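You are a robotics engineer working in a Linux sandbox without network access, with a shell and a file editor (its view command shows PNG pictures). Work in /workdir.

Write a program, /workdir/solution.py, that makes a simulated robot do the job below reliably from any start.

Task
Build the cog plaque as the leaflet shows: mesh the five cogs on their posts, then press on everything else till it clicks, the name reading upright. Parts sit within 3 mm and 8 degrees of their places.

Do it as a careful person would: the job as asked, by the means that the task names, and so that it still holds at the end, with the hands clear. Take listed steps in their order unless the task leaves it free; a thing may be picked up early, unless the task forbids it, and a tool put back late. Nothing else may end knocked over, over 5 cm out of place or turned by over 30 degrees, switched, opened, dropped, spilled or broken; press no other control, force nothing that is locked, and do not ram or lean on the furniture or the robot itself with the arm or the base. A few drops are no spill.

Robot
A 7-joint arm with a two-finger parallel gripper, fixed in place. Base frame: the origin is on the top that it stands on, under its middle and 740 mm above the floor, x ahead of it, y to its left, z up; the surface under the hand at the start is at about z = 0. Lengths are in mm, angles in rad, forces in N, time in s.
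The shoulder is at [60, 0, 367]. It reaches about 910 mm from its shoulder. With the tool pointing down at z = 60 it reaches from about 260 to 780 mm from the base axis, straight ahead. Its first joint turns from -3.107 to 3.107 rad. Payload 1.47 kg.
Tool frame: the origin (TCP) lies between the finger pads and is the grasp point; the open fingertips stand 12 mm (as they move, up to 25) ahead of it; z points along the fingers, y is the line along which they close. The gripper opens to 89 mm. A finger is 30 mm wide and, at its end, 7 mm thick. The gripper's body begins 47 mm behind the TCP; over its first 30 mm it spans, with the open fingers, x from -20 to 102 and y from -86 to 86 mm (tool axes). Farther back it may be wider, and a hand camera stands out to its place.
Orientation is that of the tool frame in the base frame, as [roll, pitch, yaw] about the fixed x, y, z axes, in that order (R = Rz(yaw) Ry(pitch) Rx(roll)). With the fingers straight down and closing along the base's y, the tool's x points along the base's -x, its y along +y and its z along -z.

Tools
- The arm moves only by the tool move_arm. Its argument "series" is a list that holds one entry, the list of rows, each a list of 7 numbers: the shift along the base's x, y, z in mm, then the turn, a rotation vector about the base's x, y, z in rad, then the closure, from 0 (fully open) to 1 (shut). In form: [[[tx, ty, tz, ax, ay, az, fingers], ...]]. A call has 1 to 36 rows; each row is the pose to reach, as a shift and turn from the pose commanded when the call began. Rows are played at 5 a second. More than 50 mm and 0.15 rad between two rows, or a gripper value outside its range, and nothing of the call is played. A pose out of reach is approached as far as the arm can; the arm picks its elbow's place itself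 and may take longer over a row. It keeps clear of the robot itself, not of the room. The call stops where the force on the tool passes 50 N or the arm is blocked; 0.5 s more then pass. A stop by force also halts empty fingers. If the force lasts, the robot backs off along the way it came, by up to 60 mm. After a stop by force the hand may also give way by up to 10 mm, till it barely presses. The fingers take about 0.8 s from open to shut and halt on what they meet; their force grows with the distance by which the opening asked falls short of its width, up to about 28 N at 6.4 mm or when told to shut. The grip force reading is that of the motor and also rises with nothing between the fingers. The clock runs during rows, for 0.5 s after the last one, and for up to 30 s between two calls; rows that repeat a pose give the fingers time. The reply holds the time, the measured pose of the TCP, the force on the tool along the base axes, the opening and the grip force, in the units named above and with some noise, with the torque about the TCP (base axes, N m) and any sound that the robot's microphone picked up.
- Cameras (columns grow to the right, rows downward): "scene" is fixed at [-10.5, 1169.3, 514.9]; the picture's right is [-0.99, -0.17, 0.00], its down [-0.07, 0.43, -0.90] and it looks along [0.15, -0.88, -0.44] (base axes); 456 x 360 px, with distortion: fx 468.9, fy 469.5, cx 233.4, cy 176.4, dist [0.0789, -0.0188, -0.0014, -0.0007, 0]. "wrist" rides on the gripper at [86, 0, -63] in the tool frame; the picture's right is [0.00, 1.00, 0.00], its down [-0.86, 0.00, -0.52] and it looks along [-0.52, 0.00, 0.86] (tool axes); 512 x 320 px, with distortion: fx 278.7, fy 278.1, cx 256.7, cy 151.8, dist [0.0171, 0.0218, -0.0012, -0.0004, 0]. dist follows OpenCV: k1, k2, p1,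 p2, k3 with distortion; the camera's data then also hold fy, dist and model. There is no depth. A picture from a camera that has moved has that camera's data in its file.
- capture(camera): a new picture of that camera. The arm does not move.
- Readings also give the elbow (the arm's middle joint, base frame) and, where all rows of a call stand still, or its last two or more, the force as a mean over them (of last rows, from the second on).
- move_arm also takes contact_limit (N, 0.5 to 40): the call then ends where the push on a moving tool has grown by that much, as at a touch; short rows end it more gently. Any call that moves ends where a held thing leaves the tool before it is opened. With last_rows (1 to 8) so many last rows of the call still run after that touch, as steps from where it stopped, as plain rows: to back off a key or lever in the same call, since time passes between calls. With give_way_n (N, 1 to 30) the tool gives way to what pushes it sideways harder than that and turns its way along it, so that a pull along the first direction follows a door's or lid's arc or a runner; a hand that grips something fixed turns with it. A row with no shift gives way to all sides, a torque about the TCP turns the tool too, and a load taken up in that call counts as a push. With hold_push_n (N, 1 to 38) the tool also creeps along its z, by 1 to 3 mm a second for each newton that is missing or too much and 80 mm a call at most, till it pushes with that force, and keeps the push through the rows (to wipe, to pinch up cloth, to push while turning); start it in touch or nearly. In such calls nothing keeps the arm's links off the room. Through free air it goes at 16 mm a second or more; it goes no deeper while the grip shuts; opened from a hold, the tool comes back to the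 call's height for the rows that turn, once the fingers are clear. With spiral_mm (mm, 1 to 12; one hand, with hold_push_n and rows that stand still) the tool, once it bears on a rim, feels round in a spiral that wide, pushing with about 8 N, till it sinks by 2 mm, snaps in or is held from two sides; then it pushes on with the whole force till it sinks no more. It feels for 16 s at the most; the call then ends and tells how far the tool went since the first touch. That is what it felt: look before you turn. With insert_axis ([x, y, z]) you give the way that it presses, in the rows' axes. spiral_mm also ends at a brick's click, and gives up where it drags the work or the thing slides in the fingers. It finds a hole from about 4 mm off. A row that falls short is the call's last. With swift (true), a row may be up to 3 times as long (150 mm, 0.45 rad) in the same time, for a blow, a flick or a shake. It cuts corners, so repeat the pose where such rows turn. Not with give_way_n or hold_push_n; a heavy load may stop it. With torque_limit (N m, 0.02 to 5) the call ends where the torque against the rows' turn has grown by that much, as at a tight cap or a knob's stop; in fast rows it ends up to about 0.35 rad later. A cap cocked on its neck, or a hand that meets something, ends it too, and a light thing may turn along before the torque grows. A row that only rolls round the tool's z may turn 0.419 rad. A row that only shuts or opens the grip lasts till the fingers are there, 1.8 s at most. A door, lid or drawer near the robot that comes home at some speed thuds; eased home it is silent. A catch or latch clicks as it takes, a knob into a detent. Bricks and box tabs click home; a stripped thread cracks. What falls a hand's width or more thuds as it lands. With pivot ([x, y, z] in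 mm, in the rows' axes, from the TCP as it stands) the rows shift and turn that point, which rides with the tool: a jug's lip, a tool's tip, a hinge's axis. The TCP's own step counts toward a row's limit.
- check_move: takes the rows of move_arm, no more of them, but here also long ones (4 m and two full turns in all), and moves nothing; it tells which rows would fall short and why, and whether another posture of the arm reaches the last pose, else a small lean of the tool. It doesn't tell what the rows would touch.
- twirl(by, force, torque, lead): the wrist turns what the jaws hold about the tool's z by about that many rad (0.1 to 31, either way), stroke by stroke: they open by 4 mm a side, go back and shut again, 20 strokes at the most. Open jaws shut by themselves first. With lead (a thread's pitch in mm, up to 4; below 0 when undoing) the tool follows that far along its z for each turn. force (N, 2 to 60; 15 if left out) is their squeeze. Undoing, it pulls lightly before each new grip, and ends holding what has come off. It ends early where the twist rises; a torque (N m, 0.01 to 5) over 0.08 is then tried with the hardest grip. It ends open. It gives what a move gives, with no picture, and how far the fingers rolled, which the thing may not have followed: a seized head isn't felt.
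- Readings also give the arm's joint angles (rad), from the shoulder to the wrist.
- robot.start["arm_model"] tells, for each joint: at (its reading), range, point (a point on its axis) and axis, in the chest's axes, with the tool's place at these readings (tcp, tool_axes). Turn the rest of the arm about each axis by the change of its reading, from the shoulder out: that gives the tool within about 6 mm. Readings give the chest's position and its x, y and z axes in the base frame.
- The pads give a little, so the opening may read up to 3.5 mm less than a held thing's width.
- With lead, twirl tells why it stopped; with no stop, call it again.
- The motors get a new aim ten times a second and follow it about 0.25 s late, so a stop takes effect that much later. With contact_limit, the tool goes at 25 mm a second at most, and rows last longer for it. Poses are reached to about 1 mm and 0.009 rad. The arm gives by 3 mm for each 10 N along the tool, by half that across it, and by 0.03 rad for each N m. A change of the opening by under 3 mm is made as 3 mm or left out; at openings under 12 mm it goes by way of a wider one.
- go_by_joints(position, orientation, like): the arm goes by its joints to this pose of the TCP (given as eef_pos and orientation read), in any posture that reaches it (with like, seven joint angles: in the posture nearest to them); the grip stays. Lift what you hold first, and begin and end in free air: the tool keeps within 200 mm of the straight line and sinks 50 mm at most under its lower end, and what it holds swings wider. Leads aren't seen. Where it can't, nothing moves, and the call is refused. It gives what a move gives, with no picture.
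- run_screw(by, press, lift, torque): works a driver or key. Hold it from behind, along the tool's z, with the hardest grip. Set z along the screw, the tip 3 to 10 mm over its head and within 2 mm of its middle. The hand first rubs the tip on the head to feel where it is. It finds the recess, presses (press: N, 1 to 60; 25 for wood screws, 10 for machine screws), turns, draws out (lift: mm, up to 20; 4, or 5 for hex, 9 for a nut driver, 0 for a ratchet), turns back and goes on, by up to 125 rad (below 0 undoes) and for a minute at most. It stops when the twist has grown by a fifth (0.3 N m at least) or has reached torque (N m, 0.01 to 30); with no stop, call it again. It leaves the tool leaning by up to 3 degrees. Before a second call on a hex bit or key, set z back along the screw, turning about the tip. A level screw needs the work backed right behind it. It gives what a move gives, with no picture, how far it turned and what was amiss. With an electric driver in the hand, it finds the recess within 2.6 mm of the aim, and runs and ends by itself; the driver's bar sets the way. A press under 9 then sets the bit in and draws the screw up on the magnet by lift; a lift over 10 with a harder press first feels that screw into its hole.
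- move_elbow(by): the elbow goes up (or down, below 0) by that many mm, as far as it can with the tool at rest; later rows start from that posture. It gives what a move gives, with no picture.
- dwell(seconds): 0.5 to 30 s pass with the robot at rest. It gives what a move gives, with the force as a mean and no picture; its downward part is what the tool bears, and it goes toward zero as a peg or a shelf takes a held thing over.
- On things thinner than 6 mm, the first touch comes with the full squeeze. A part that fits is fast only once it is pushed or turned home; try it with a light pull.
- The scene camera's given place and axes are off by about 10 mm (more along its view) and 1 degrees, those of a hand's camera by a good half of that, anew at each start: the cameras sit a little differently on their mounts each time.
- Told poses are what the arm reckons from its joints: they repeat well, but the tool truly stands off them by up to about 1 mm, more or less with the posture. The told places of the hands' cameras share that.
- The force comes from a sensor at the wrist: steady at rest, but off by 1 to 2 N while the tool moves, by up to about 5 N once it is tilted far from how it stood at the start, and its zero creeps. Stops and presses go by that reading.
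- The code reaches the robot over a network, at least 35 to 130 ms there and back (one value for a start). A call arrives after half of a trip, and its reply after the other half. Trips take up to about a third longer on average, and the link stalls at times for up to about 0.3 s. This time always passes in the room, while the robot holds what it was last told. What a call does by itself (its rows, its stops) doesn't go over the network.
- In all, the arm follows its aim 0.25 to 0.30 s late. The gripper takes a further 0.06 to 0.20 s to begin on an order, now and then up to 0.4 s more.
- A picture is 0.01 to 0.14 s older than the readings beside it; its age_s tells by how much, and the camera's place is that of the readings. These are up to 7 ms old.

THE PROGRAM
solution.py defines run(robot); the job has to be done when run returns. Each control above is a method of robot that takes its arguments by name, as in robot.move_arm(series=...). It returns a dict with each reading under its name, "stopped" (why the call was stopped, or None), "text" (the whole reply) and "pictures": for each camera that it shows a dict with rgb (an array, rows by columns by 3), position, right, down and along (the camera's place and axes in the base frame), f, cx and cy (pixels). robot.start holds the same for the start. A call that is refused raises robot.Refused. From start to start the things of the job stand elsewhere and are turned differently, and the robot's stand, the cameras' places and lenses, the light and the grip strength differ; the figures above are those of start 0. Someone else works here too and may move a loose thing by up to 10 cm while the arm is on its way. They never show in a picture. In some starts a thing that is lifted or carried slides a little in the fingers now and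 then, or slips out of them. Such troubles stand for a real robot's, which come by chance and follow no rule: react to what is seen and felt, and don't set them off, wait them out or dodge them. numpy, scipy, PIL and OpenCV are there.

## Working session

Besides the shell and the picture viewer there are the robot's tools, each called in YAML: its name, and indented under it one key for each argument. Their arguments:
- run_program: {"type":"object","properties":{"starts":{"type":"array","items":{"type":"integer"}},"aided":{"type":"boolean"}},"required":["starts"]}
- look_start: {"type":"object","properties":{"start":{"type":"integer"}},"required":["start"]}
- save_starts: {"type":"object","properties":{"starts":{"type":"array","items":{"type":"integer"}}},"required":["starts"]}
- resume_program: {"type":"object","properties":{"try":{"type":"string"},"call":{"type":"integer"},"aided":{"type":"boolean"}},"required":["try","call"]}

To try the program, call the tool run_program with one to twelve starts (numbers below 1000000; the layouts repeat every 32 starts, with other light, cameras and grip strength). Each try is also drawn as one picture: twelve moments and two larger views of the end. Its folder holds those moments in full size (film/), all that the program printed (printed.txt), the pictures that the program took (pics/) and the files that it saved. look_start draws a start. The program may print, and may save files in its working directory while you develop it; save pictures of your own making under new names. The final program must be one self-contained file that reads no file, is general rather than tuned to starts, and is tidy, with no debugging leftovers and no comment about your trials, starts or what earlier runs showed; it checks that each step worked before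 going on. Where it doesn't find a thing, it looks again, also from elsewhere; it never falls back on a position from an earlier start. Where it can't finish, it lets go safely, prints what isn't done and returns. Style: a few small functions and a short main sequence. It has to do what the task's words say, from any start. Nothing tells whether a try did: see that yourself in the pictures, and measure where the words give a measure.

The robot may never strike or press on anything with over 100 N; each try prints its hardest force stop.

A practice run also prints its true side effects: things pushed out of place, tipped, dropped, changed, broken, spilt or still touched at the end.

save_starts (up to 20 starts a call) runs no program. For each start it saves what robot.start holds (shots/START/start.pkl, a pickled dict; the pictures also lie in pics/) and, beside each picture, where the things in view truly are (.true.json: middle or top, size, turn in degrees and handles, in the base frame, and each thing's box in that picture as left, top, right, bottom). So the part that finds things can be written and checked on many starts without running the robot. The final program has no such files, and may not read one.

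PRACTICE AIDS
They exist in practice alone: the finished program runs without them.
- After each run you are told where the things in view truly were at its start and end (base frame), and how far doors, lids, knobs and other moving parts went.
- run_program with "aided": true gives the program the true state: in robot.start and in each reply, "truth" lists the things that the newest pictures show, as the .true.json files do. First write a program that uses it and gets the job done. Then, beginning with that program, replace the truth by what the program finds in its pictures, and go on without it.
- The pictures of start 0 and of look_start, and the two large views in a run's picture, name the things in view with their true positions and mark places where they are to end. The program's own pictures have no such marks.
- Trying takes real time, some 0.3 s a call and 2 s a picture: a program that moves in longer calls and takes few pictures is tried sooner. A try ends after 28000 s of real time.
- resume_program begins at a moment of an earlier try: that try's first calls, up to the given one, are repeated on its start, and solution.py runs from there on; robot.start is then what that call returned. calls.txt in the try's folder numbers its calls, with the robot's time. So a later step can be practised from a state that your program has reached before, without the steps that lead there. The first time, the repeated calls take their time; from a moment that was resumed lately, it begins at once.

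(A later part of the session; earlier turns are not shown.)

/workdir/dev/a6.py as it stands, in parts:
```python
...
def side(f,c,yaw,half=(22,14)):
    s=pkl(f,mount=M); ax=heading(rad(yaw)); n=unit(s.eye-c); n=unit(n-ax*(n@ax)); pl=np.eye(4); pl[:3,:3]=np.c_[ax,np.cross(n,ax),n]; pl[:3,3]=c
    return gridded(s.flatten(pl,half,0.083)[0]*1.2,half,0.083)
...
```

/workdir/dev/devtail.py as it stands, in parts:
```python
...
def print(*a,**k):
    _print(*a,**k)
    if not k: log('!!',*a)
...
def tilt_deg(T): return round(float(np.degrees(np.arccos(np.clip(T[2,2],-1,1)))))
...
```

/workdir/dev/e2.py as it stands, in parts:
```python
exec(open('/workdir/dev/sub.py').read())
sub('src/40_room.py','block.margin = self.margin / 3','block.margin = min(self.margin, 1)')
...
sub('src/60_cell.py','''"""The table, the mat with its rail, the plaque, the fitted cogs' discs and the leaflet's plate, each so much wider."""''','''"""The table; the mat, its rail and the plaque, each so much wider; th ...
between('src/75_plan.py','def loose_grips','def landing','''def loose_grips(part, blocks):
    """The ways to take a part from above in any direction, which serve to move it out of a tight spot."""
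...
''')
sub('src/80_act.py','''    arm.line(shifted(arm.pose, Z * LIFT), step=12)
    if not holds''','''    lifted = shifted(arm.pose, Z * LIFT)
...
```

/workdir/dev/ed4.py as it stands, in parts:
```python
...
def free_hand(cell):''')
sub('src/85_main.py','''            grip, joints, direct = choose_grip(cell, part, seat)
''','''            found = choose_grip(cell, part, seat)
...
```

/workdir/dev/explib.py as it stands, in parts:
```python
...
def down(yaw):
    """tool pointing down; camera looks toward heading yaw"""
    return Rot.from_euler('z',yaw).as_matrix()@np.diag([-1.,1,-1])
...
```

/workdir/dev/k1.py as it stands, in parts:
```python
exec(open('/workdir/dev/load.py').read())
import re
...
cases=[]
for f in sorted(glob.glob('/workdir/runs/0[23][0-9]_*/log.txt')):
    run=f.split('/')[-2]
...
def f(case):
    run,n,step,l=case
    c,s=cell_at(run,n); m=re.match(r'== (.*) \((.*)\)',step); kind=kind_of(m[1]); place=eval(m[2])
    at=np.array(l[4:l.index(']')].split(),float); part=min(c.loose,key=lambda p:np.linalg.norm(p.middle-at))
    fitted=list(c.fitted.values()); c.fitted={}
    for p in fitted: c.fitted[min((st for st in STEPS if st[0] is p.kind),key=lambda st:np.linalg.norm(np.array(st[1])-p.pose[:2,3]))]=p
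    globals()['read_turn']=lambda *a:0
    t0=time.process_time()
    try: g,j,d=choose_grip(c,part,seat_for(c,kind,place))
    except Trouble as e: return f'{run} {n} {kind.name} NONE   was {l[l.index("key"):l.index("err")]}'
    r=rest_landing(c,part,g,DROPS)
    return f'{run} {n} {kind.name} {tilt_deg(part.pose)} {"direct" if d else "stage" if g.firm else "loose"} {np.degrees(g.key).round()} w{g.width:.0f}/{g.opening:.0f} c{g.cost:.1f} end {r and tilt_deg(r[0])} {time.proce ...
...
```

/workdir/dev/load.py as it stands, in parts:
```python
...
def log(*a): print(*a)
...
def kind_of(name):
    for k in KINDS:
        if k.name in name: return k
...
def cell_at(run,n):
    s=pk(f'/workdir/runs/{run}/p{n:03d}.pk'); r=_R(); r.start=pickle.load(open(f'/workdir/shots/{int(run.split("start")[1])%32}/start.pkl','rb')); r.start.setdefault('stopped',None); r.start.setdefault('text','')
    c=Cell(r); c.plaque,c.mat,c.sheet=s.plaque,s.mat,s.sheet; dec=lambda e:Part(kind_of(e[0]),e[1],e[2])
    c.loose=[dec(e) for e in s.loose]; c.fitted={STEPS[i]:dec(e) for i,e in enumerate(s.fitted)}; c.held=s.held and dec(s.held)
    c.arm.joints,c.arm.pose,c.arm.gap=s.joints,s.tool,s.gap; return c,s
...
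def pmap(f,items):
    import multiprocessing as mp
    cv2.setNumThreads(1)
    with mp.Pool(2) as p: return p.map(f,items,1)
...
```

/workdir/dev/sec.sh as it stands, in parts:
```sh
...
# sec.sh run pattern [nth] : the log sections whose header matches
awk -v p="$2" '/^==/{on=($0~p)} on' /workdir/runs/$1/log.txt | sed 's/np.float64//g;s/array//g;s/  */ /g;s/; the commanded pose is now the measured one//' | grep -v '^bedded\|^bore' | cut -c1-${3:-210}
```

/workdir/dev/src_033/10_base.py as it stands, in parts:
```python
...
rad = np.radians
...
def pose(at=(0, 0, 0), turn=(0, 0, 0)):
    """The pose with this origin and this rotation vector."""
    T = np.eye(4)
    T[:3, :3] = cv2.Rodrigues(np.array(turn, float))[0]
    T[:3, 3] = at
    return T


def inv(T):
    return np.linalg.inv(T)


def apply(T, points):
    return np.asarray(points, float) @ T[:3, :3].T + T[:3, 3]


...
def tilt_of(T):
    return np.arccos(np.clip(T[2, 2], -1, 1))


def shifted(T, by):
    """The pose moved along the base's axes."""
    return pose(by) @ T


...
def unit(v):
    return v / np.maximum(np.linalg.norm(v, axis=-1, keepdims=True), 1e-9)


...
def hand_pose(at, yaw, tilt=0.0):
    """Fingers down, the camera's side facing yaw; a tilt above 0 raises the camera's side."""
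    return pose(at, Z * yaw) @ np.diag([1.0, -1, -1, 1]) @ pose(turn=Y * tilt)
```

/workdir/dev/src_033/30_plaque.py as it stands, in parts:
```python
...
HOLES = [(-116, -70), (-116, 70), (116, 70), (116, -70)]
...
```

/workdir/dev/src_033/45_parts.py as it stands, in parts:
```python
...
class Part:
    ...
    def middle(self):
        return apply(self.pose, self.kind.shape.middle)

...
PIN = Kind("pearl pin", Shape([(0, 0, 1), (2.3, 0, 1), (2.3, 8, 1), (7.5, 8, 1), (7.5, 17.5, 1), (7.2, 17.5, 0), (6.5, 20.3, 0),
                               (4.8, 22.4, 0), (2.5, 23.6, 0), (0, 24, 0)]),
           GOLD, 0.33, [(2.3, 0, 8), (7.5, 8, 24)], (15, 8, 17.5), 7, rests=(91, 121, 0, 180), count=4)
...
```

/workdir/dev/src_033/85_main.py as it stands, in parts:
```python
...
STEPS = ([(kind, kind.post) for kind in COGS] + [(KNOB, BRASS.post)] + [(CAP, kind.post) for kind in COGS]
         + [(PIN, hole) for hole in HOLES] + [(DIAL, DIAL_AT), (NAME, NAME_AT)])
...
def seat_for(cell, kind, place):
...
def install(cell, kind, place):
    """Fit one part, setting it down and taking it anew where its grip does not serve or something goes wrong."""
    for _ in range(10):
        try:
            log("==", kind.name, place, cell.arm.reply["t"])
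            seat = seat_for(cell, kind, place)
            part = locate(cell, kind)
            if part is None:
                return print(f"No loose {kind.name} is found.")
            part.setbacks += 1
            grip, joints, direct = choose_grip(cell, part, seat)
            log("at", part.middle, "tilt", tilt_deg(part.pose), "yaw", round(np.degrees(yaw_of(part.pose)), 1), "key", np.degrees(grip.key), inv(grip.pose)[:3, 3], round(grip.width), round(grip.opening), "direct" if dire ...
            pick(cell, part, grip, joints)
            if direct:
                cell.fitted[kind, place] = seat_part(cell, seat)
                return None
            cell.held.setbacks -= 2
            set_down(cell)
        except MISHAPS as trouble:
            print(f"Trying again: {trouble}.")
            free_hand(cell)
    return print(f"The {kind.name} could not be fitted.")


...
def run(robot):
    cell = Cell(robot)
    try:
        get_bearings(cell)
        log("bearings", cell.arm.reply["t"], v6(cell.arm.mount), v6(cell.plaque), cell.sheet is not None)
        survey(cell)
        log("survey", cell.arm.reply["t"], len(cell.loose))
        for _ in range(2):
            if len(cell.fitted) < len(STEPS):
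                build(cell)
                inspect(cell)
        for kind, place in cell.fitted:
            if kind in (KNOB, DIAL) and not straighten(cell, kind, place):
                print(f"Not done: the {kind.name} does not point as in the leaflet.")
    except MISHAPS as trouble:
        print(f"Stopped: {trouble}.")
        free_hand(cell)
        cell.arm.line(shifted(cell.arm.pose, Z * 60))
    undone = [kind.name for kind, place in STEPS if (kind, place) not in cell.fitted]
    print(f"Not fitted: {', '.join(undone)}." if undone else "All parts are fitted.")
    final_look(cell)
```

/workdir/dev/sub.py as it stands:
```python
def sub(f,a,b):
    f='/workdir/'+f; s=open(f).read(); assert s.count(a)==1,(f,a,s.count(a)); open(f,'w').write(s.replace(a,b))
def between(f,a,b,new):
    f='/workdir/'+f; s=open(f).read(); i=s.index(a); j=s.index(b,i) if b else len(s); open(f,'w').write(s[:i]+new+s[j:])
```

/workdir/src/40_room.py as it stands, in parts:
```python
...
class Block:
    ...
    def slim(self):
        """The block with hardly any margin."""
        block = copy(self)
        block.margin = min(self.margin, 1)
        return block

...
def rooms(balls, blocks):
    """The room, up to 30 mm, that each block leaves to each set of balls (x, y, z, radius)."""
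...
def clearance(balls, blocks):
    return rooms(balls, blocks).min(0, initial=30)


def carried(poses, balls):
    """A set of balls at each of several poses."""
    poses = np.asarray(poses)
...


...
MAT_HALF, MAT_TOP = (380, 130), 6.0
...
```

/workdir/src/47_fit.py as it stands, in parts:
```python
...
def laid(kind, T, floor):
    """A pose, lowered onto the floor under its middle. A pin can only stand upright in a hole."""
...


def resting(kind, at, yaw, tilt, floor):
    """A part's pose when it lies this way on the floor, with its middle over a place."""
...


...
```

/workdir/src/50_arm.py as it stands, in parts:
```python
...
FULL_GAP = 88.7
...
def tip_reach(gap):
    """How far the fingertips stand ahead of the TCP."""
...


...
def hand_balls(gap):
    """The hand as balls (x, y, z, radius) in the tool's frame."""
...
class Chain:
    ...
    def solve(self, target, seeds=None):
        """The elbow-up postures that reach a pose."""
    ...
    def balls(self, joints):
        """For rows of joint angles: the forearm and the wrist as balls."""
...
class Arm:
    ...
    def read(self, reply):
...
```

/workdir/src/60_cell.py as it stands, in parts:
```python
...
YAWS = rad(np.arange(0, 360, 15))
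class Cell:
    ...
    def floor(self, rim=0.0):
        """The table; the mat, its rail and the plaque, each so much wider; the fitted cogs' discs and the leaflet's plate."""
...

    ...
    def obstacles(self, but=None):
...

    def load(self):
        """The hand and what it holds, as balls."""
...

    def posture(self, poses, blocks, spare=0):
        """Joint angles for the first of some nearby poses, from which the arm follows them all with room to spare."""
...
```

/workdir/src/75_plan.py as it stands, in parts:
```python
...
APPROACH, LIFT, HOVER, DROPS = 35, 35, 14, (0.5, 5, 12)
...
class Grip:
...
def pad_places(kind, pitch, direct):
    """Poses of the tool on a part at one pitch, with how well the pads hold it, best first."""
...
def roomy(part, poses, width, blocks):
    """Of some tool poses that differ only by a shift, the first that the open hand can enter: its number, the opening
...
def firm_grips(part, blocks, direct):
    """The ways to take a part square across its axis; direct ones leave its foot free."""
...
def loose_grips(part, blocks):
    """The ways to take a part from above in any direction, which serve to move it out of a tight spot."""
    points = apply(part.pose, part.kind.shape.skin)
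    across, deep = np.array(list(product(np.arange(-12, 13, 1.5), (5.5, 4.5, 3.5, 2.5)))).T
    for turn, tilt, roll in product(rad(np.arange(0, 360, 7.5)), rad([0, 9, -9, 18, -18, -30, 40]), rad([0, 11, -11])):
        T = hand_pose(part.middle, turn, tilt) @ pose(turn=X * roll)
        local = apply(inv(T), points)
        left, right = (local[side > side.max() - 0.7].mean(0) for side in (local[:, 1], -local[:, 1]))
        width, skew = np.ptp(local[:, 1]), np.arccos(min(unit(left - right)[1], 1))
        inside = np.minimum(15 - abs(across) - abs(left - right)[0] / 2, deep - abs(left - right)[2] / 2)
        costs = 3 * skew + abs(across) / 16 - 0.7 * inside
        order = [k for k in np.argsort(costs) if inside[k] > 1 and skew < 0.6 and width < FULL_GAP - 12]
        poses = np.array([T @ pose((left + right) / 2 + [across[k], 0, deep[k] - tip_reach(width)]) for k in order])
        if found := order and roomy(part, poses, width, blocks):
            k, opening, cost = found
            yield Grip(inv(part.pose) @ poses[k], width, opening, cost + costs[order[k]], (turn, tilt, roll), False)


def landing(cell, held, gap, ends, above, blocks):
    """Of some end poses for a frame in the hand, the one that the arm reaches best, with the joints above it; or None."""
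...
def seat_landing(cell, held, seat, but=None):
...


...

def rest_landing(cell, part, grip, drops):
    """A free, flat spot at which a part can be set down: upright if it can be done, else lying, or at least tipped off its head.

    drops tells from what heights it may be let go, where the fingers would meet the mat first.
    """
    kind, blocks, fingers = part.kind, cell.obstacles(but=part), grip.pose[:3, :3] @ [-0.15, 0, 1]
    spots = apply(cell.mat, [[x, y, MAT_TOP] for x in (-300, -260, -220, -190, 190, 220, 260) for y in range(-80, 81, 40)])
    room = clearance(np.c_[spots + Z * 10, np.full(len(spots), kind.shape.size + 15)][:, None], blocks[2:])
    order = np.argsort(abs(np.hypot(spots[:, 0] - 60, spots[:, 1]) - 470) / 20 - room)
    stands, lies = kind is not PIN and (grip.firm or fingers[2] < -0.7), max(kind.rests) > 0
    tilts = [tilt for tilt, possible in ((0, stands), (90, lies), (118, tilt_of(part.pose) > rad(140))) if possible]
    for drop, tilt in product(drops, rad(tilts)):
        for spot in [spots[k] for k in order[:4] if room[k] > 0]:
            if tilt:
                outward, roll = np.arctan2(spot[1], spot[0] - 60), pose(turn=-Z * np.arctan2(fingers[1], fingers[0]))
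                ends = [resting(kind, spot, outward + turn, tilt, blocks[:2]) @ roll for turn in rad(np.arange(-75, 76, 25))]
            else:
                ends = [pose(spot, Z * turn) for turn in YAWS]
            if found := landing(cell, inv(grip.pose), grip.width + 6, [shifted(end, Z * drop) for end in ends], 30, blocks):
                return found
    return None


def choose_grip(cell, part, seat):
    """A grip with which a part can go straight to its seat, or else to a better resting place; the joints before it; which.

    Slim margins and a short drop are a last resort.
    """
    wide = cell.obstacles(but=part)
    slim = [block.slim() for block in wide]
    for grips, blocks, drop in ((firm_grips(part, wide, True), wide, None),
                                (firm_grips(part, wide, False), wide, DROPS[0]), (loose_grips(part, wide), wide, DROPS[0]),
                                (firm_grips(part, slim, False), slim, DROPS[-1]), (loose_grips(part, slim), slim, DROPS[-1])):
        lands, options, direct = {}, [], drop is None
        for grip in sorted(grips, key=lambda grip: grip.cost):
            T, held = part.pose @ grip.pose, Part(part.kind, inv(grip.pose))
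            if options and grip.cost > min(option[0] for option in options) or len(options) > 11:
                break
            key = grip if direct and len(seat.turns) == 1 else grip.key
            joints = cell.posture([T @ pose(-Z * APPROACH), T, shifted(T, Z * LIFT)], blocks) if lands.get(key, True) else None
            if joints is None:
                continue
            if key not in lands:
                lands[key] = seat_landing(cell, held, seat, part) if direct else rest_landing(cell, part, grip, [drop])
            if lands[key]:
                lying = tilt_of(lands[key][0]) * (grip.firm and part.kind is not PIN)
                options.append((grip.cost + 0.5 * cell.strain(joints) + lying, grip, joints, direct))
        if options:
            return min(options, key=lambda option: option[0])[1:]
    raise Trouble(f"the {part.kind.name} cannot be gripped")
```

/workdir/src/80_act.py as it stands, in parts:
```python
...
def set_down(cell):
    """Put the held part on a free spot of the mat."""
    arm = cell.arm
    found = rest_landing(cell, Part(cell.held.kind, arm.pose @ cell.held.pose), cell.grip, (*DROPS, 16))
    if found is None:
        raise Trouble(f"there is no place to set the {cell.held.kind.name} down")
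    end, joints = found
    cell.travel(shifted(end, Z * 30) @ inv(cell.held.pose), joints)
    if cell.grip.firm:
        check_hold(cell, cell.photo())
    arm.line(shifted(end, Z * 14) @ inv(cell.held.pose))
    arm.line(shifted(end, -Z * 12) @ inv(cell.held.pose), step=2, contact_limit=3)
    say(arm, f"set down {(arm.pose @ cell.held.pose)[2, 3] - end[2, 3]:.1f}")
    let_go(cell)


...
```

```bash
cd /workdir; cat > dev/k2.py <<'E'
exec(open('/workdir/dev/load.py').read())
def lg(part, blocks):
    points = apply(part.pose, part.kind.shape.skin)
    across, deep = np.array(list(product(np.arange(-12, 13, 1.5), (5.5, 4.5, 3.5, 2.5)))).T
    for turn, tilt, roll in product(rad(np.arange(0, 360, 7.5)), rad([0, 9, -9, 18, -18, -30, 40]), rad([0, 11, -11])):
        T = hand_pose(part.middle, turn, tilt) @ pose(turn=X * roll)
        local = apply(inv(T), points)
        left, right = (local[side > side.max() - 0.7].mean(0) for side in (local[:, 1], -local[:, 1]))
        width, skew = np.ptp(local[:, 1]), np.arccos(min(unit(left - right)[1], 1))
        inside = np.minimum(15 - abs(across) - abs(left - right)[0] / 2, deep - abs(left - right)[2] / 2)
        costs = 3 * skew + abs(across) / 16 - 0.7 * inside
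        order = [k for k in np.argsort(costs) if skew < 0.6 and width < FULL_GAP - 12]
        poses = np.array([T @ pose((left + right) / 2 + [across[k], 0, deep[k] - tip_reach(width)]) for k in order])
        if found := order and roomy(part, poses, width, blocks):
            k, opening, cost = found; j=order[k]
            yield round(cost+costs[j],1),np.degrees([turn,tilt,roll]).round(),round(width),round(opening),round(inside[j],1),across[j],deep[j],(left-right)[[0,2]]/2
def f(a):
    run,n,at=a; c,s=cell_at(run,n); part=min(c.loose,key=lambda p:np.linalg.norm(p.middle[:2]-at))
    wide=c.obstacles(but=part); slim=[b.slim() for b in wide]
    o=[str((a,apply(inv(c.mat),part.middle),inv(c.mat)[:3,:3]@part.pose[:3,2],[(p.kind.name,apply(inv(c.mat),p.middle)) for p in c.loose if p is not part and np.linalg.norm(p.middle-part.middle)<80]))]
    for b in (wide,slim): o+=['--']+[str(x) for x in sorted(lg(part,b),key=lambda o:o[0])[:3]]
    return '\n'.join(o).replace('np.float64','').replace('array','')
for r in pmap(f,[('029_start63',89,(349.8,10.4)),('031_start97',96,(303.5,-90))]): print(r)
E
python3 dev/k2.py
```

```text
(('029_start63', 89, (349.8, 10.4)), ([315.6 ,  69.92,  13.56]), ([ 0.98,  0.2 , -0.02]), [('pearl pin', ([315.27,  41.81,  10.76])), ('pearl pin', ([279.84,  42.26,  13.4 ]))])
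--
((3.9), ([53.,  0.,  0.]), 22, 28, (-2.0), (12.0), (3.5), ([-4.99,  0.12]))
((3.9), ([232.,   0.,   0.]), 22, 28, (-2.0), (-12.0), (3.5), ([-4.99, -0.12]))
((4.0), ([60., -9.,  0.]), 20, 32, (-2.6), (12.0), (2.5), ([-5.59,  1.04]))
--
((3.4), ([60.,  9.,  0.]), 20, 32, (-1.1), (10.5), (3.5), ([-5.64, -0.74]))
((3.4), ([240.,  -9.,   0.]), 20, 32, (-1.1), (-10.5), (3.5), ([-5.64,  0.74]))
((3.6), ([60., 18.,  0.]), 20, 32, (-1.0), (10.5), (2.5), ([-5.46, -1.61]))
(('031_start97', 96, (303.5, -90)), ([365.49,  23.56,  13.51]), ([-0.53, -0.85, -0.02]), [('pearl pin', ([404.3 ,  91.68,   6.92]))])
--
((0.9), ([90., 18.,  0.]), 23, 35, (0.7), (-10.5), (2.5), ([-3.84, -1.37]))
((0.9), ([270., -18.,   0.]), 23, 35, (0.7), (10.5), (2.5), ([-3.84,  1.37]))
((1.1), ([90.,  9.,  0.]), 23, 35, (0.5), (-10.5), (4.5), ([-4.01, -0.76]))
--
((0.9), ([90., 18.,  0.]), 23, 35, (0.7), (-10.5), (2.5), ([-3.84, -1.37]))
((0.9), ([270., -18.,   0.]), 23, 35, (0.7), (10.5), (2.5), ([-3.84,  1.37]))
((1.1), ([90.,  9.,  0.]), 23, 35, (0.5), (-10.5), (4.5), ([-4.01, -0.76]))
```

```bash
cd /workdir; cat > dev/e3.py <<'E'
exec(open('/workdir/dev/sub.py').read())
sub('src/75_plan.py','''        order = [k for k in np.argsort(costs) if inside[k] > 1 and skew < 0.6 and width < FULL_GAP - 12]
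        poses = np.array([T @ pose((left + right) / 2 + [across[k], 0, deep[k] - tip_reach(width)]) for k in order])
        if found := order and roomy(part, poses, width, blocks):
            k, opening, cost = found
            yield Grip(inv(part.pose) @ poses[k], width, opening, cost + costs[order[k]], (turn, tilt, roll), False)
''','''        if skew < 0.6 and width < FULL_GAP - 12:
            poses = np.array([T @ pose((left + right) / 2 + [across[k], 0, deep[k] - tip_reach(width)]) for k in np.argsort(costs)])
            if found := roomy(part, poses, width, blocks):
                k, opening, cost = found
                yield Grip(inv(part.pose) @ poses[k], width, opening, cost + np.sort(costs)[k], (turn, tilt, roll), False)
''')
sub('src/85_main.py','    for _ in range(10):','    for _ in range(6):')
sub('src/85_main.py','        for _ in range(2):','        for _ in range(4):')
sub('src/85_main.py','return print(f"The {kind.name} could not be fitted.")','return print(f"The {kind.name} is left for later.")')
sub('src/75_plan.py','''    """A grip with which a part can go straight to its seat, or else to a better resting place; the joints before it; which.

    Slim margins and a short drop are a last resort.''','''    """A grip with which a part can go straight to its seat, or else to a better resting place; the joints before it; which.

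    Standing it up is preferred to laying it down. Slim margins and a short drop are a last resort.''')
E
python3 dev/e3.py; echo 'STEPS.append(STEPS.pop(5))' > dev/knoblast.py; sh dev/mk.sh knoblast.py; python3 -m py_compile solution.py
```

```text
(no output)
```

run_program:
  starts: [152,153,162,184,132,133]
  aided: true

```text
start 152: the program ran to its end; ended at 1312 s after 818 calls; force stops 0; side effects: none; picture: runs/034_start152/film.png
truly, at the start (base frame, mm): brass cog middle [689.0, 195.0, 15.0], turned -135.0 degrees; steel cog middle [834.0, 302.0, 15.0], turned 72.0 degrees; copper cog middle [767.0, 258.0, 15.0], turned -89.0 degrees; teal cog middle [632.0, 254.0, 15.0], turned 158.0 degrees; iron cog middle [704.0, 324.0, 15.0], turned 155.0 degrees; pink rose cap middle [633.0, 362.0, 15.0], turned 93.0 degrees; pink rose cap middle [345.0, -11.0, 15.0], turned 140.0 degrees; pink rose cap middle [388.0, 230.0, 9.0], turned -34.0 degrees; pink rose cap middle [326.0, -245.0, 15.0], turned -36.0 degrees; pink rose cap middle [373.0, 177.0, 9.0], turned -65.0 degrees; pearl pin middle [536.0, -167.0, 8.0], turned 5.0 degrees; pearl pin middle [320.0, -52.0, 13.0], turned -123.0 degrees; pearl pin middle [353.0, -151.0, 13.0], turned -50.0 degrees; crank knob middle [296.0, -109.0, 12.0], turned 143.0 degrees; clock dial middle [392.0, -57.0, 11.0], turned -15.0 degrees; name plate middle [264.0, -62.0, 11.0], turned 123.0 degrees
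truly, at the end (base frame, mm): brass cog middle [550.0, 145.0, 33.0], turned -133.0 degrees; steel cog middle [537.0, 97.0, 33.0], turned 85.0 degrees; copper cog middle [496.0, 96.0, 33.0], turned 49.0 degrees; teal cog middle [489.0, 52.0, 33.0], turned -172.0 degrees; iron cog middle [449.0, 43.0, 33.0], turned -93.0 degrees; pink rose cap middle [537.0, 97.0, 51.0], turned 169.0 degrees; pink rose cap middle [497.0, 95.0, 51.0], turned -155.0 degrees; pink rose cap middle [489.0, 52.0, 51.0], turned -30.0 degrees; pink rose cap middle [550.0, 145.0, 51.0], turned 77.0 degrees; pink rose cap middle [449.0, 42.0, 51.0], turned -133.0 degrees; pearl pin middle [464.0, -28.0, 23.0], turned 3.0 degrees; pearl pin middle [629.0, 135.0, 23.0], turned 131.0 degrees; pearl pin middle [366.0, 71.0, 23.0], turned -149.0 degrees; pearl pin middle [530.0, 235.0, 23.0], turned -177.0 degrees; crank knob middle [534.0, 127.0, 48.0], turned 166.0 degrees; clock dial middle [415.0, 95.0, 25.0], turned -136.0 degrees
Trying again: the crank knob does not sit well in the fingers.
All parts are fitted.

start 153: the program ran to its end; ended at 1258 s after 802 calls; force stops 0; side effects: none; picture: runs/034_start153/film.png
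truly, at the start (base frame, mm): brass cog middle [349.0, 475.0, 15.0], turned -90.0 degrees; steel cog middle [284.0, 570.0, 15.0], turned 179.0 degrees; copper cog middle [341.0, 641.0, 15.0], turned 0.0 degrees; teal cog middle [262.0, 496.0, 15.0], turned -108.0 degrees; iron cog middle [180.0, 650.0, 15.0], turned -36.0 degrees; pink rose cap middle [134.0, 526.0, 9.0], turned 177.0 degrees; pink rose cap middle [407.0, 189.0, 15.0], turned 9.0 degrees; pink rose cap middle [88.0, 490.0, 9.0], turned 158.0 degrees; pink rose cap middle [370.0, -91.0, 16.0], turned 70.0 degrees; pink rose cap middle [152.0, 474.0, 15.0], turned -97.0 degrees; pearl pin middle [340.0, -22.0, 13.0], turned -82.0 degrees; pearl pin middle [249.0, -70.0, 21.0], turned -90.0 degrees; pearl pin middle [407.0, 4.0, 13.0], turned 94.0 degrees; pearl pin middle [282.0, -40.0, 13.0], turned 29.0 degrees; clock dial middle [315.0, 60.0, 11.0], turned -144.0 degrees; name plate middle [219.0, 75.0, 11.0], turned -90.0 degrees
truly, at the end (base frame, mm): brass cog middle [287.0, 341.0, 33.0], turned -91.0 degrees; steel cog middle [311.0, 299.0, 33.0], turned -152.0 degrees; copper cog middle [283.0, 268.0, 33.0], turned 24.0 degrees; teal cog middle [310.0, 233.0, 33.0], turned -113.0 degrees; iron cog middle [288.0, 197.0, 33.0], turned -36.0 degrees; pink rose cap middle [311.0, 299.0, 51.0], turned 163.0 degrees; pink rose cap middle [287.0, 342.0, 51.0], turned -4.0 degrees; pink rose cap middle [283.0, 268.0, 51.0], turned 127.0 degrees; pink rose cap middle [288.0, 197.0, 51.0], turned -160.0 degrees; pink rose cap middle [309.0, 232.0, 51.0], turned 145.0 degrees; pearl pin middle [209.0, 159.0, 23.0], turned -60.0 degrees; pearl pin middle [209.0, 391.0, 23.0], turned 18.0 degrees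; pearl pin middle [349.0, 159.0, 23.0], turned -142.0 degrees; pearl pin middle [349.0, 391.0, 23.0], turned 159.0 degrees; crank knob middle [286.0, 318.0, 48.0], turned -6.0 degrees; clock dial middle [227.0, 211.0, 25.0], turned -90.0 degrees
Trying again: the steel cog is no longer where it was seen.
All parts are fitted.

start 162: the program ran to its end; ended at 3449 s after 2621 calls; force stops 0; side effects: none; picture: runs/034_start162/film.png
truly, at the start (base frame, mm): brass cog middle [637.0, -354.0, 15.0], turned 88.0 degrees; steel cog middle [819.0, -286.0, 12.0], turned 68.0 degrees; copper cog middle [792.0, -388.0, 15.0], turned -79.0 degrees; teal cog middle [615.0, -257.0, 15.0], turned -111.0 degrees; iron cog middle [757.0, -158.0, 15.0], turned 49.0 degrees; pink rose cap middle [561.0, -77.0, 9.0], turned -132.0 degrees; pink rose cap middle [343.0, -395.0, 15.0], turned -24.0 degrees; pink rose cap middle [500.0, -157.0, 15.0], turned 163.0 degrees; pink rose cap middle [122.0, -388.0, 15.0], turned -159.0 degrees; pink rose cap middle [458.0, -156.0, 15.0], turned -11.0 degrees; pearl pin middle [141.0, -339.0, 13.0], turned 35.0 degrees; pearl pin middle [104.0, -465.0, 8.0], turned 45.0 degrees; pearl pin middle [51.0, -284.0, 13.0], turned -152.0 degrees; pearl pin middle [158.0, -293.0, 13.0], turned -69.0 degrees; crank knob middle [57.0, -220.0, 12.0], turned -98.0 degrees; clock dial middle [204.0, -281.0, 11.0], turned 72.0 degrees
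truly, at the end (base frame, mm): brass cog middle [492.0, -287.0, 33.0], turned 180.0 degrees; steel cog middle [449.0, -311.0, 33.0], turned 83.0 degrees; copper cog middle [418.0, -284.0, 33.0], turned -144.0 degrees; teal cog middle [383.0, -310.0, 33.0], turned -103.0 degrees; iron cog middle [348.0, -288.0, 33.0], turned 112.0 degrees; pink rose cap middle [348.0, -288.0, 51.0], turned 112.0 degrees; pink rose cap middle [450.0, -311.0, 51.0], turned -62.0 degrees; pink rose cap middle [383.0, -310.0, 51.0], turned -173.0 degrees; pink rose cap middle [492.0, -287.0, 51.0], turned -40.0 degrees; pink rose cap middle [419.0, -283.0, 51.0], turned -44.0 degrees; pearl pin middle [541.0, -209.0, 23.0], turned 63.0 degrees; pearl pin middle [104.0, -465.0, 8.0], turned 45.0 degrees; pearl pin middle [234.0, -358.0, 14.0], turned 25.0 degrees; crank knob middle [468.0, -287.0, 48.0], turned 138.0 degrees; clock dial middle [361.0, -227.0, 25.0], turned -180.0 degrees; name plate middle [439.0, -223.0, 25.0], turned 180.0 degrees
Trying again: the move was stopped: stopped in row 19: the held thing left the tool; the commanded pose is now the measured one.
The pearl pin is left for later.
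The pearl pin is left for later.
The pearl pin is left for later.
The pearl pin is left for later.
The pearl pin is left for later.
The pearl pin is left for later.
The pearl pin is left for later.
The pearl pin is left for later.
The pearl pin is left for later.
The pearl pin is left for later.
The pearl pin is left for later.
The pearl pin is left for later.
Not fitted: pearl pin, pearl pin, pearl pin.

start 184: the program ran to its end; ended at 1213 s after 768 calls; force stops 0; side effects: none; picture: runs/034_start184/film.png
truly, at the start (base frame, mm): brass cog middle [689.0, 195.0, 15.0], turned -135.0 degrees; steel cog middle [834.0, 302.0, 15.0], turned 72.0 degrees; copper cog middle [767.0, 258.0, 15.0], turned -89.0 degrees; teal cog middle [632.0, 254.0, 15.0], turned 158.0 degrees; iron cog middle [704.0, 324.0, 15.0], turned 155.0 degrees; pink rose cap middle [633.0, 362.0, 15.0], turned 93.0 degrees; pink rose cap middle [345.0, -11.0, 15.0], turned 140.0 degrees; pink rose cap middle [388.0, 230.0, 9.0], turned -34.0 degrees; pink rose cap middle [326.0, -245.0, 15.0], turned -36.0 degrees; pink rose cap middle [373.0, 177.0, 9.0], turned -65.0 degrees; pearl pin middle [320.0, -52.0, 13.0], turned -123.0 degrees; pearl pin middle [353.0, -151.0, 13.0], turned -50.0 degrees; crank knob middle [296.0, -109.0, 12.0], turned 143.0 degrees; clock dial middle [392.0, -57.0, 11.0], turned -15.0 degrees; name plate middle [264.0, -62.0, 11.0], turned 123.0 degrees; slate plaque middle [498.0, 103.0, 27.0], turned -135.0 degrees
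truly, at the end (base frame, mm): brass cog middle [551.0, 144.0, 33.0], turned -136.0 degrees; steel cog middle [539.0, 97.0, 33.0], turned 14.0 degrees; copper cog middle [497.0, 96.0, 33.0], turned 26.0 degrees; teal cog middle [490.0, 52.0, 33.0], turned -167.0 degrees; iron cog middle [449.0, 42.0, 33.0], turned -145.0 degrees; pink rose cap middle [497.0, 95.0, 51.0], turned 157.0 degrees; pink rose cap middle [539.0, 97.0, 51.0], turned -156.0 degrees; pink rose cap middle [491.0, 52.0, 51.0], turned -80.0 degrees; pink rose cap middle [551.0, 145.0, 51.0], turned 61.0 degrees; pink rose cap middle [450.0, 43.0, 51.0], turned -57.0 degrees; pearl pin middle [630.0, 135.0, 23.0], turned -141.0 degrees; pearl pin middle [367.0, 71.0, 23.0], turned 175.0 degrees; pearl pin middle [465.0, -28.0, 23.0], turned 177.0 degrees; pearl pin middle [532.0, 235.0, 24.0], turned -169.0 degrees; crank knob middle [534.0, 128.0, 48.0], turned -58.0 degrees; clock dial middle [416.0, 95.0, 25.0], turned -136.0 degrees
Trying again: the pearl pin is no longer where it was seen.
All parts are fitted.

start 132: the program ran to its end; ended at 1291 s after 807 calls; force stops 0; side effects: none; picture: runs/034_start132/film.png
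truly, at the start (base frame, mm): brass cog middle [349.0, 525.0, 15.0], turned -90.0 degrees; steel cog middle [325.0, 718.0, 12.0], turned 22.0 degrees; copper cog middle [291.0, 621.0, 15.0], turned -29.0 degrees; teal cog middle [275.0, 511.0, 15.0], turned 177.0 degrees; iron cog middle [191.0, 703.0, 15.0], turned 121.0 degrees; pink rose cap middle [122.0, 378.0, 9.0], turned 54.0 degrees; pink rose cap middle [379.0, 150.0, 15.0], turned -90.0 degrees; pink rose cap middle [137.0, 504.0, 12.0], turned -7.0 degrees; pink rose cap middle [393.0, 62.0, 15.0], turned -6.0 degrees; pink rose cap middle [70.0, 442.0, 9.0], turned 175.0 degrees; pearl pin middle [345.0, 31.0, 13.0], turned 136.0 degrees; pearl pin middle [263.0, 22.0, 13.0], turned 41.0 degrees; pearl pin middle [407.0, -69.0, 7.0], turned 52.0 degrees; crank knob middle [345.0, -77.0, 6.0], turned -74.0 degrees; clock dial middle [304.0, 140.0, 11.0], turned -90.0 degrees; name plate middle [219.0, 125.0, 11.0], turned -90.0 degrees
truly, at the end (base frame, mm): brass cog middle [287.0, 391.0, 33.0], turned -89.0 degrees; steel cog middle [311.0, 349.0, 33.0], turned -165.0 degrees; copper cog middle [283.0, 318.0, 33.0], turned 18.0 degrees; teal cog middle [310.0, 282.0, 33.0], turned -78.0 degrees; iron cog middle [287.0, 248.0, 33.0], turned 30.0 degrees; pink rose cap middle [287.0, 392.0, 51.0], turned 13.0 degrees; pink rose cap middle [311.0, 350.0, 51.0], turned 2.0 degrees; pink rose cap middle [287.0, 247.0, 51.0], turned -159.0 degrees; pink rose cap middle [283.0, 318.0, 51.0], turned 81.0 degrees; pink rose cap middle [309.0, 283.0, 51.0], turned 82.0 degrees; pearl pin middle [209.0, 441.0, 23.0], turned 161.0 degrees; pearl pin middle [349.0, 440.0, 23.0], turned 134.0 degrees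; pearl pin middle [208.0, 209.0, 23.0], turned -103.0 degrees; pearl pin middle [348.0, 208.0, 23.0], turned -143.0 degrees; crank knob middle [287.0, 368.0, 48.0], turned 5.0 degrees; clock dial middle [226.0, 261.0, 25.0], turned -90.0 degrees
All parts are fitted.

start 133: the program ran to its end; ended at 1523 s after 922 calls; force stops 0; side effects: none; picture: runs/034_start133/film.png
truly, at the start (base frame, mm): brass cog middle [349.0, 575.0, 15.0], turned -90.0 degrees; steel cog middle [345.0, 749.0, 15.0], turned 76.0 degrees; copper cog middle [264.0, 649.0, 15.0], turned 168.0 degrees; teal cog middle [257.0, 565.0, 15.0], turned -21.0 degrees; iron cog middle [146.0, 748.0, 14.0], turned 144.0 degrees; pink rose cap middle [101.0, 431.0, 9.0], turned -118.0 degrees; pink rose cap middle [391.0, 274.0, 15.0], turned -173.0 degrees; pink rose cap middle [152.0, 673.0, 15.0], turned -148.0 degrees; pink rose cap middle [265.0, -18.0, 9.0], turned 100.0 degrees; pink rose cap middle [6.0, 536.0, 9.0], turned -48.0 degrees; pearl pin middle [418.0, 6.0, 7.0], turned -40.0 degrees; pearl pin middle [327.0, 106.0, 13.0], turned 178.0 degrees; pearl pin middle [337.0, 64.0, 13.0], turned 144.0 degrees; pearl pin middle [421.0, 144.0, 7.0], turned 107.0 degrees; crank knob middle [311.0, -8.0, 10.0], turned -97.0 degrees; clock dial middle [369.0, 194.0, 11.0], turned -31.0 degrees
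truly, at the end (base frame, mm): brass cog middle [287.0, 442.0, 33.0], turned -91.0 degrees; steel cog middle [311.0, 399.0, 33.0], turned -42.0 degrees; copper cog middle [283.0, 368.0, 33.0], turned -169.0 degrees; teal cog middle [310.0, 333.0, 33.0], turned 40.0 degrees; iron cog middle [287.0, 298.0, 33.0], turned -137.0 degrees; pink rose cap middle [284.0, 368.0, 51.0], turned -131.0 degrees; pink rose cap middle [311.0, 399.0, 51.0], turned 85.0 degrees; pink rose cap middle [310.0, 333.0, 51.0], turned -86.0 degrees; pink rose cap middle [287.0, 441.0, 51.0], turned -133.0 degrees; pink rose cap middle [288.0, 298.0, 51.0], turned -41.0 degrees; pearl pin middle [209.0, 259.0, 24.0], turned 136.0 degrees; pearl pin middle [349.0, 491.0, 23.0], turned -178.0 degrees; pearl pin middle [209.0, 491.0, 23.0], turned -163.0 degrees; pearl pin middle [348.0, 259.0, 23.0], turned -50.0 degrees; crank knob middle [287.0, 418.0, 48.0], turned 155.0 degrees; clock dial middle [227.0, 311.0, 25.0], turned -91.0 degrees
Trying again: the crank knob does not find its place.
All parts are fitted.
```

```bash
cd /workdir; grep -n -A9 "== pearl" runs/034_start162/log.txt | grep "==\|-at \|set down\|!!" | cut -c1-150 | sed -n 1,34p; grep -n "bearings" runs/034_start162/log.txt runs/031_start98/log.txt
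```

```text
105:== pearl pin (-116, -70) 569.5
108-at [ 140.  -335.5   13.6] tilt 91 yaw -82.1 key [ -91.  -237.8] [12.7 -0.  17.5] 15 27 stage err [ 1.   0.5 -0.4] tilt 91/91
112-set down -0.1 t 599.4 [ 235.1 -358.5   31.4] F [0.4 0.5 0.8] gap 14.8 22.8 ["stopped in row 10: the force on the tool changed by as much as was as
113:== pearl pin (-116, -70) 601.8
116-at [ 233.6 -358.9   13.5] tilt 91 yaw -146.1 key [  84.  -124.9] [-24.7  -0.   22. ] 15 27 direct err [ 0.6  0.1 -0.5] tilt 91/91
125:== pearl pin (-116, 70) 679.5
128-at [ 161.3 -292.6   13.5] tilt 91 yaw 76.2 key [  84.  -124.9] [-24.7   0.   22. ] 15 27 direct err [ 0.3 -0.6 -0.5] tilt 91/91
133-!! Trying again: the move was stopped: stopped in row 19: the held thing left the tool; the commanded pose is now the measured one.
134:== pearl pin (-116, 70) 717.9
137-at [ 515.5 -378.6   13.5] tilt 91 yaw 179.5 key [  91. -195.] [-3.7  0.  17.5] 15 27 stage err [ 0.5  1.4 -0.5] tilt 91/91
141-set down -4.7 t 755.0 [ 231.9 -351.4   31.4] F [0.1 0.9 1.1] gap 14.8 22.8 ["stopped in row 11: the force on the tool changed by as much as was as
142:== pearl pin (-116, 70) 757.4
145-at [ 235.3 -357.9   13.4] tilt 91 yaw 57.0 key [  91.  -237.8] [-12.7  -0.   17.5] 15 27 stage err [ 0.3  0.1 -0.6] tilt 91/91
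149-set down -0.7 t 790.9 [ 234.8 -359.    31.1] F [0.1 1.4 1.3] gap 14.8 22.7 ["stopped in row 10: the force on the tool changed by as much as was as
150:== pearl pin (-116, 70) 793.4
153-at [ 234.6 -357.8   13.4] tilt 91 yaw 38.7 key [  91.  -237.8] [-12.7  -0.   17.5] 15 27 stage err [0.6 0.2 0.4] tilt 91/91
157-set down -0.2 t 827.2 [ 235.5 -359.5   31.1] F [0.5 1.3 0.9] gap 14.8 22.6 ["stopped in row 9: the force on the tool changed by as much as was ask
158:== pearl pin (-116, 70) 829.6
161-at [ 234.5 -358.2   13.5] tilt 91 yaw 174.2 key [  91.  -237.8] [-12.7   0.   17.5] 15 27 stage err [ 0.5 -0.2  0.5] tilt 91/91
165-set down -0.5 t 861.8 [ 235.7 -358.7   31.3] F [0.5 0.6 0.8] gap 14.8 22.3 ["stopped in row 9: the force on the tool changed by as much as was ask
166:== pearl pin (-116, 70) 864.2
169-at [ 235.1 -356.9   13.5] tilt 91 yaw 144.8 key [  91.  -237.8] [-12.7   0.   17.5] 15 27 stage err [0.1 0.1 0.5] tilt 91/91
173-set down -0.5 t 893.8 [ 235.7 -359.2   31.2] F [0.  1.4 0.8] gap 14.8 22.3 ["stopped in row 9: the force on the tool changed by as much as was ask
174-!! The pearl pin is left for later.
175:== pearl pin (116, 70) 896.2
178-at [ 234.8 -357.3   13.5] tilt 91 yaw 56.6 key [  91.  -237.8] [-12.7  -0.   17.5] 15 27 stage err [ 0.8 -0.3  0.5] tilt 91/91
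182-set down -0.3 t 924.7 [ 235.1 -359.9   31.6] F [0.3 1.6 0.9] gap 14.8 23.1 ["stopped in row 10: the force on the tool changed by as much as was as
183:== pearl pin (116, 70) 927.6
186-at [ 234.1 -357.7   13.5] tilt 91 yaw 39.6 key [  91.  -237.8] [-12.7   0.   17.5] 15 27 stage err [0.1 0.3 0.5] tilt 91/91
190-set down -0.6 t 958.7 [ 235.6 -359.7   31.2] F [0.1 1.7 0.8] gap 14.8 23.2 ["stopped in row 10: the force on the tool changed by as much as was as
191:== pearl pin (116, 70) 961.1
194-at [ 235.  -357.4   13.4] tilt 91 yaw 102.1 key [  91.  -237.8] [-12.7  -0.   17.5] 15 27 stage err [ 1.  -0.4  0.4] tilt 91/91
198-set down -0.5 t 990.8 [ 234.8 -359.1   31.2] F [0.7 1.8 1.1] gap 14.8 22.9 ["stopped in row 10: the force on the tool changed by as much as was as
199:== pearl pin (116, 70) 993.3
runs/034_start162/log.txt:1:bearings 40.1 [ -2.4  -4.2 -10.2   0.1   0.1  -0.1] [ 425.1 -278.5   20.    -0.    -0.  -180. ] True
runs/031_start98/log.txt:1:bearings 45.7 [ 0.2 -1.9  9.1 -0.1  0.4 -0.3] [ 424.2 -279.    20.     0.     0.   180. ] True
```

```bash
cd /workdir; sed -n '117p;146p' runs/034_start162/log.txt | cut -c1-60; cat > dev/k3.py <<'E'
exec(open('/workdir/dev/load.py').read())
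import re
def refit(c):
    fitted=list(c.fitted.values()); c.fitted={}
    for p in fitted: c.fitted[min((st for st in STEPS if st[0] is p.kind),key=lambda st:np.linalg.norm(np.array(st[1])-p.pose[:2,3]))]=p
L=open('/workdir/runs/034_start162/log.txt').read().split('\n')
if __name__=='__main__':
  for line,hole in ((117,0),(146,1)):
    n=int(L[line-1].split()[2]); c,s=cell_at('034_start162',n); refit(c)
    part=min(c.loose,key=lambda p:np.linalg.norm(p.middle[:2]-(235,-358))); wide=c.obstacles(but=part); seat=seat_for(c,PIN,HOLES[hole])
    print(n,'axis',part.pose[:3,2],'mat',apply(inv(c.mat),part.middle),inv(c.mat)[:3,:3]@part.pose[:3,2])
    for g in sorted(firm_grips(part,wide,True),key=lambda g:g.cost):
        T=part.pose@g.pose; print('  ',np.degrees(g.key),round(g.cost,1),'x',T[:3,0],c.posture([T@pose(-Z*APPROACH),T,shifted(T,Z*LIFT)],wide) is not None,seat_landing(c,Part(PIN,inv(g.pose)),seat,part) is not None)
    for pitch in rad([66,74,78,84]):
        places,costs=pad_places(PIN,pitch,True); down=-part.pose[2,:3]; T=part.pose@pose(turn=Z*(np.arctan2(down[1],down[0])+YAWS))[None] if 0 else None
        for a in np.arctan2(down[1],down[0])+YAWS:
            P=part.pose@pose(turn=Z*a)@places
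            if np.pi-tilt_of(P[0])<rad(30) and abs(P[0,2,1])<0.1:
                r=rooms(carried(P[:1],hand_balls(21)),wide)[:,0]; print('   pitch',np.degrees(pitch),'tight',[(k,round(r[k],1)) for k in np.argsort(r)[:3]])
E
python3 dev/k3.py
```

```text
last look 81 0.55 [-0.3  0.2 -0.1] err [ 0.3  0.3 -0.6] tilt
last look 96 0.47 [ 0.3 -0.4 -0.1] err [ 0.6 -0.3 -0.7] tilt
81 axis [ 0.98  0.2  -0.02] mat [191.64  80.32  13.49] [-0.98 -0.2  -0.02]
   [  84.   -124.94] -3.1 x [ 0.97  0.2  -0.12] True True
   [ 78.   -63.59] -2.0 x [ 0.95  0.19 -0.22] True True
   pitch 66.0 tight [(np.int64(1), np.float64(-8.9)), (np.int64(50), np.float64(-6.2)), (np.int64(49), np.float64(-4.6))]
   pitch 74.0 tight [(np.int64(1), np.float64(-7.2)), (np.int64(0), np.float64(-1.2)), (np.int64(50), np.float64(0.3))]
   pitch 78.0 tight [(np.int64(1), np.float64(-9.0)), (np.int64(0), np.float64(-3.0)), (np.int64(50), np.float64(6.1))]
   pitch 84.0 tight [(np.int64(1), np.float64(-7.5)), (np.int64(0), np.float64(-1.5)), (np.int64(52), np.float64(15.4))]
96 axis [ 0.43 -0.9  -0.02] mat [189.88  79.28  13.44] [-0.42  0.91 -0.02]
   pitch 66.0 tight [(np.int64(14), np.float64(-32.4)), (np.int64(15), np.float64(-10.6)), (np.int64(1), np.float64(-9.0))]
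   pitch 74.0 tight [(np.int64(14), np.float64(-32.5)), (np.int64(15), np.float64(-7.3)), (np.int64(1), np.float64(-7.3))]
   pitch 78.0 tight [(np.int64(14), np.float64(-26.4)), (np.int64(1), np.float64(-9.0)), (np.int64(15), np.float64(-3.7))]
   pitch 84.0 tight [(np.int64(14), np.float64(-15.8)), (np.int64(1), np.float64(-7.5)), (np.int64(0), np.float64(-1.5))]
```

```bash
cd /workdir; cat > dev/e4.py <<'E'
exec(open('/workdir/dev/sub.py').read())
between('src/75_plan.py','def rest_landing','def choose_grip','''def rest_landing(cell, part, grip, drops):
    """A free, flat spot at which a part can be set down: upright if it can be done, else lying, or at least tipped off its head.

    drops tells from what heights it may be let go, where the fingers would meet the mat first.
    A lying part leaves room for the hand camera beyond its top, and a part that is set down again gets another spot.
    """
    kind, blocks, fingers = part.kind, cell.obstacles(but=part), grip.pose[:3, :3] @ [-0.15, 0, 1]
    spots = apply(cell.mat, [[x, y, MAT_TOP] for x in (-300, -260, -220, -190, 190, 220, 260) for y in range(-80, 81, 40)])
    room = clearance(np.c_[spots + Z * 10, np.full(len(spots), kind.shape.size + 15)][:, None], blocks[2:])
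    order = np.argsort(abs(np.hypot(spots[:, 0] - 60, spots[:, 1]) - 470) / 20 - room)
    spots = [spots[k] for k in np.roll(order[:5], 2 * min(part.setbacks + 1, 0)) if room[k] > 0]
    stands, lies = kind is not PIN and (grip.firm or fingers[2] < -0.7), max(kind.rests) > 0
    tilts = [tilt for tilt, possible in ((0, stands), (90, lies), (118, tilt_of(part.pose) > rad(140))) if possible]
    for drop, tilt, spot in product(drops, rad(tilts), spots):
        if tilt:
            yaws, roll = np.arctan2(spot[1], spot[0] - 60) + rad(np.arange(-100, 101, 25)), -np.arctan2(fingers[1], fingers[0])
            free = clearance(carried([hand_pose(spot + Z * 28, yaw) for yaw in yaws], hand_balls(40)), blocks[2:]) > 10
            ends = [resting(kind, spot, yaw, tilt, blocks[:2]) @ pose(turn=Z * roll) for yaw in yaws[free]]
        else:
            ends = [pose(spot, Z * turn) for turn in YAWS]
        if found := ends and landing(cell, inv(grip.pose), grip.width + 6, [shifted(end, Z * drop) for end in ends], 30, blocks):
            return found
    return None


''')
sub('src/80_act.py','rest_landing(cell, Part(cell.held.kind, arm.pose @ cell.held.pose), cell.grip,','rest_landing(cell, replace(cell.held, pose=arm.pose @ cell.held.pose), cell.grip,')
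E
python3 dev/e4.py; cat > dev/k4.py <<'E'
exec(open('/workdir/dev/k3.py').read().split("if __name__")[0])
def log(*a): pass
cases=[]
for f in sorted(glob.glob('/workdir/runs/0[23][0-9]_*/log.txt')):
    run=f.split('/')[-2]
    if int(run[:3]) not in (29,31,32,34): continue
    L=open(f).read().split('\n'); step=None; k=0
    for i,l in enumerate(L):
        if l.startswith('== '): step=l
        if l.startswith('at ') and (' stage ' in l) and L[i+1].startswith('last look'):
            k+=1
            if k<=3: cases.append((run,int(L[i+1].split()[2]),step,l))
def f(case):
    run,n,step,l=case
    c,s=cell_at(run,n); refit(c); m=re.match(r'== (.*) \((.*)\)',step); kind=kind_of(m[1]); place=eval(m[2])
    at=np.array(l[4:l.index(']')].split(),float); part=min(c.loose,key=lambda p:np.linalg.norm(p.middle-at))
    globals()['read_turn']=lambda *a:0
    seat=seat_for(c,kind,place); hist=[]; part.setbacks=0
    for it in range(3):
        part.setbacks+=1
        try: g,j,d=choose_grip(c,part,seat)
        except Trouble as e: hist.append('NONE'); break
        if d: hist.append('ok'); break
        part.setbacks-=2; r=rest_landing(c,part,g,DROPS); part.pose=laid(kind,r[0],c.floor()); hist.append(str(apply(inv(c.mat),part.middle)[:2].round())+str(tilt_deg(r[0])))
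    return run,n,kind.name,place,hist
R=pmap(f,cases); print(len(R),sum(r[4][-1]=='ok' and len(r[4])<=2 for r in R))
for r in R:
    if r[4][-1]!='ok' or len(r[4])>2: print(*r)
E
time python3 dev/k4.py
```

```text
88 84
029_start84 119 crank knob (-67.5, 8.5) ['[-220.  -80.]90', '[-260.  -80.]0', 'ok']
034_start132 121 crank knob (-67.5, 8.5) ['[-220.  -80.]90', '[-260.  -80.]0', 'ok']
034_start162 91 pearl pin (-116, 70) ['[190.  80.]90', '[260.  80.]90', 'ok']
034_start162 96 pearl pin (-116, 70) ['[190.  80.]90', '[260.  80.]90', 'ok']
real	0m57.289s
user	1m44.515s
sys	0m0.124s
```

```bash
cd /workdir; cat > dev/k5.py <<'E'
exec(open('/workdir/dev/k3.py').read().split("if __name__")[0])
c,s=cell_at('034_start162',96); refit(c)
part=min(c.loose,key=lambda p:np.linalg.norm(p.middle[:2]-(235,-358))); wide=c.obstacles(but=part); seat=seat_for(c,PIN,HOLES[1])
part.setbacks=1; g,j,d=choose_grip(c,part,seat); part.setbacks=-1; r=rest_landing(c,part,g,DROPS); part.pose=laid(PIN,r[0],c.floor())
print(inv(c.mat)[:3,:3]@part.pose[:3,2], part.pose[:3,2])
for g in sorted(firm_grips(part,wide,True),key=lambda g:g.cost):
        T=part.pose@g.pose; print('  ',np.degrees(g.key),round(g.cost,1),'x',T[:3,0],c.posture([T@pose(-Z*APPROACH),T,shifted(T,Z*LIFT)],wide) is not None,seat_landing(c,Part(PIN,inv(g.pose)),seat,part) is not None, c.arm.chain.solve(T)[:1], clearance(c.arm.chain.balls(c.arm.chain.solve(T)[:1]),wide))
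E
python3 dev/k5.py
```

```text
[-0.44  0.9   0.  ] [ 0.44 -0.9   0.  ]
```

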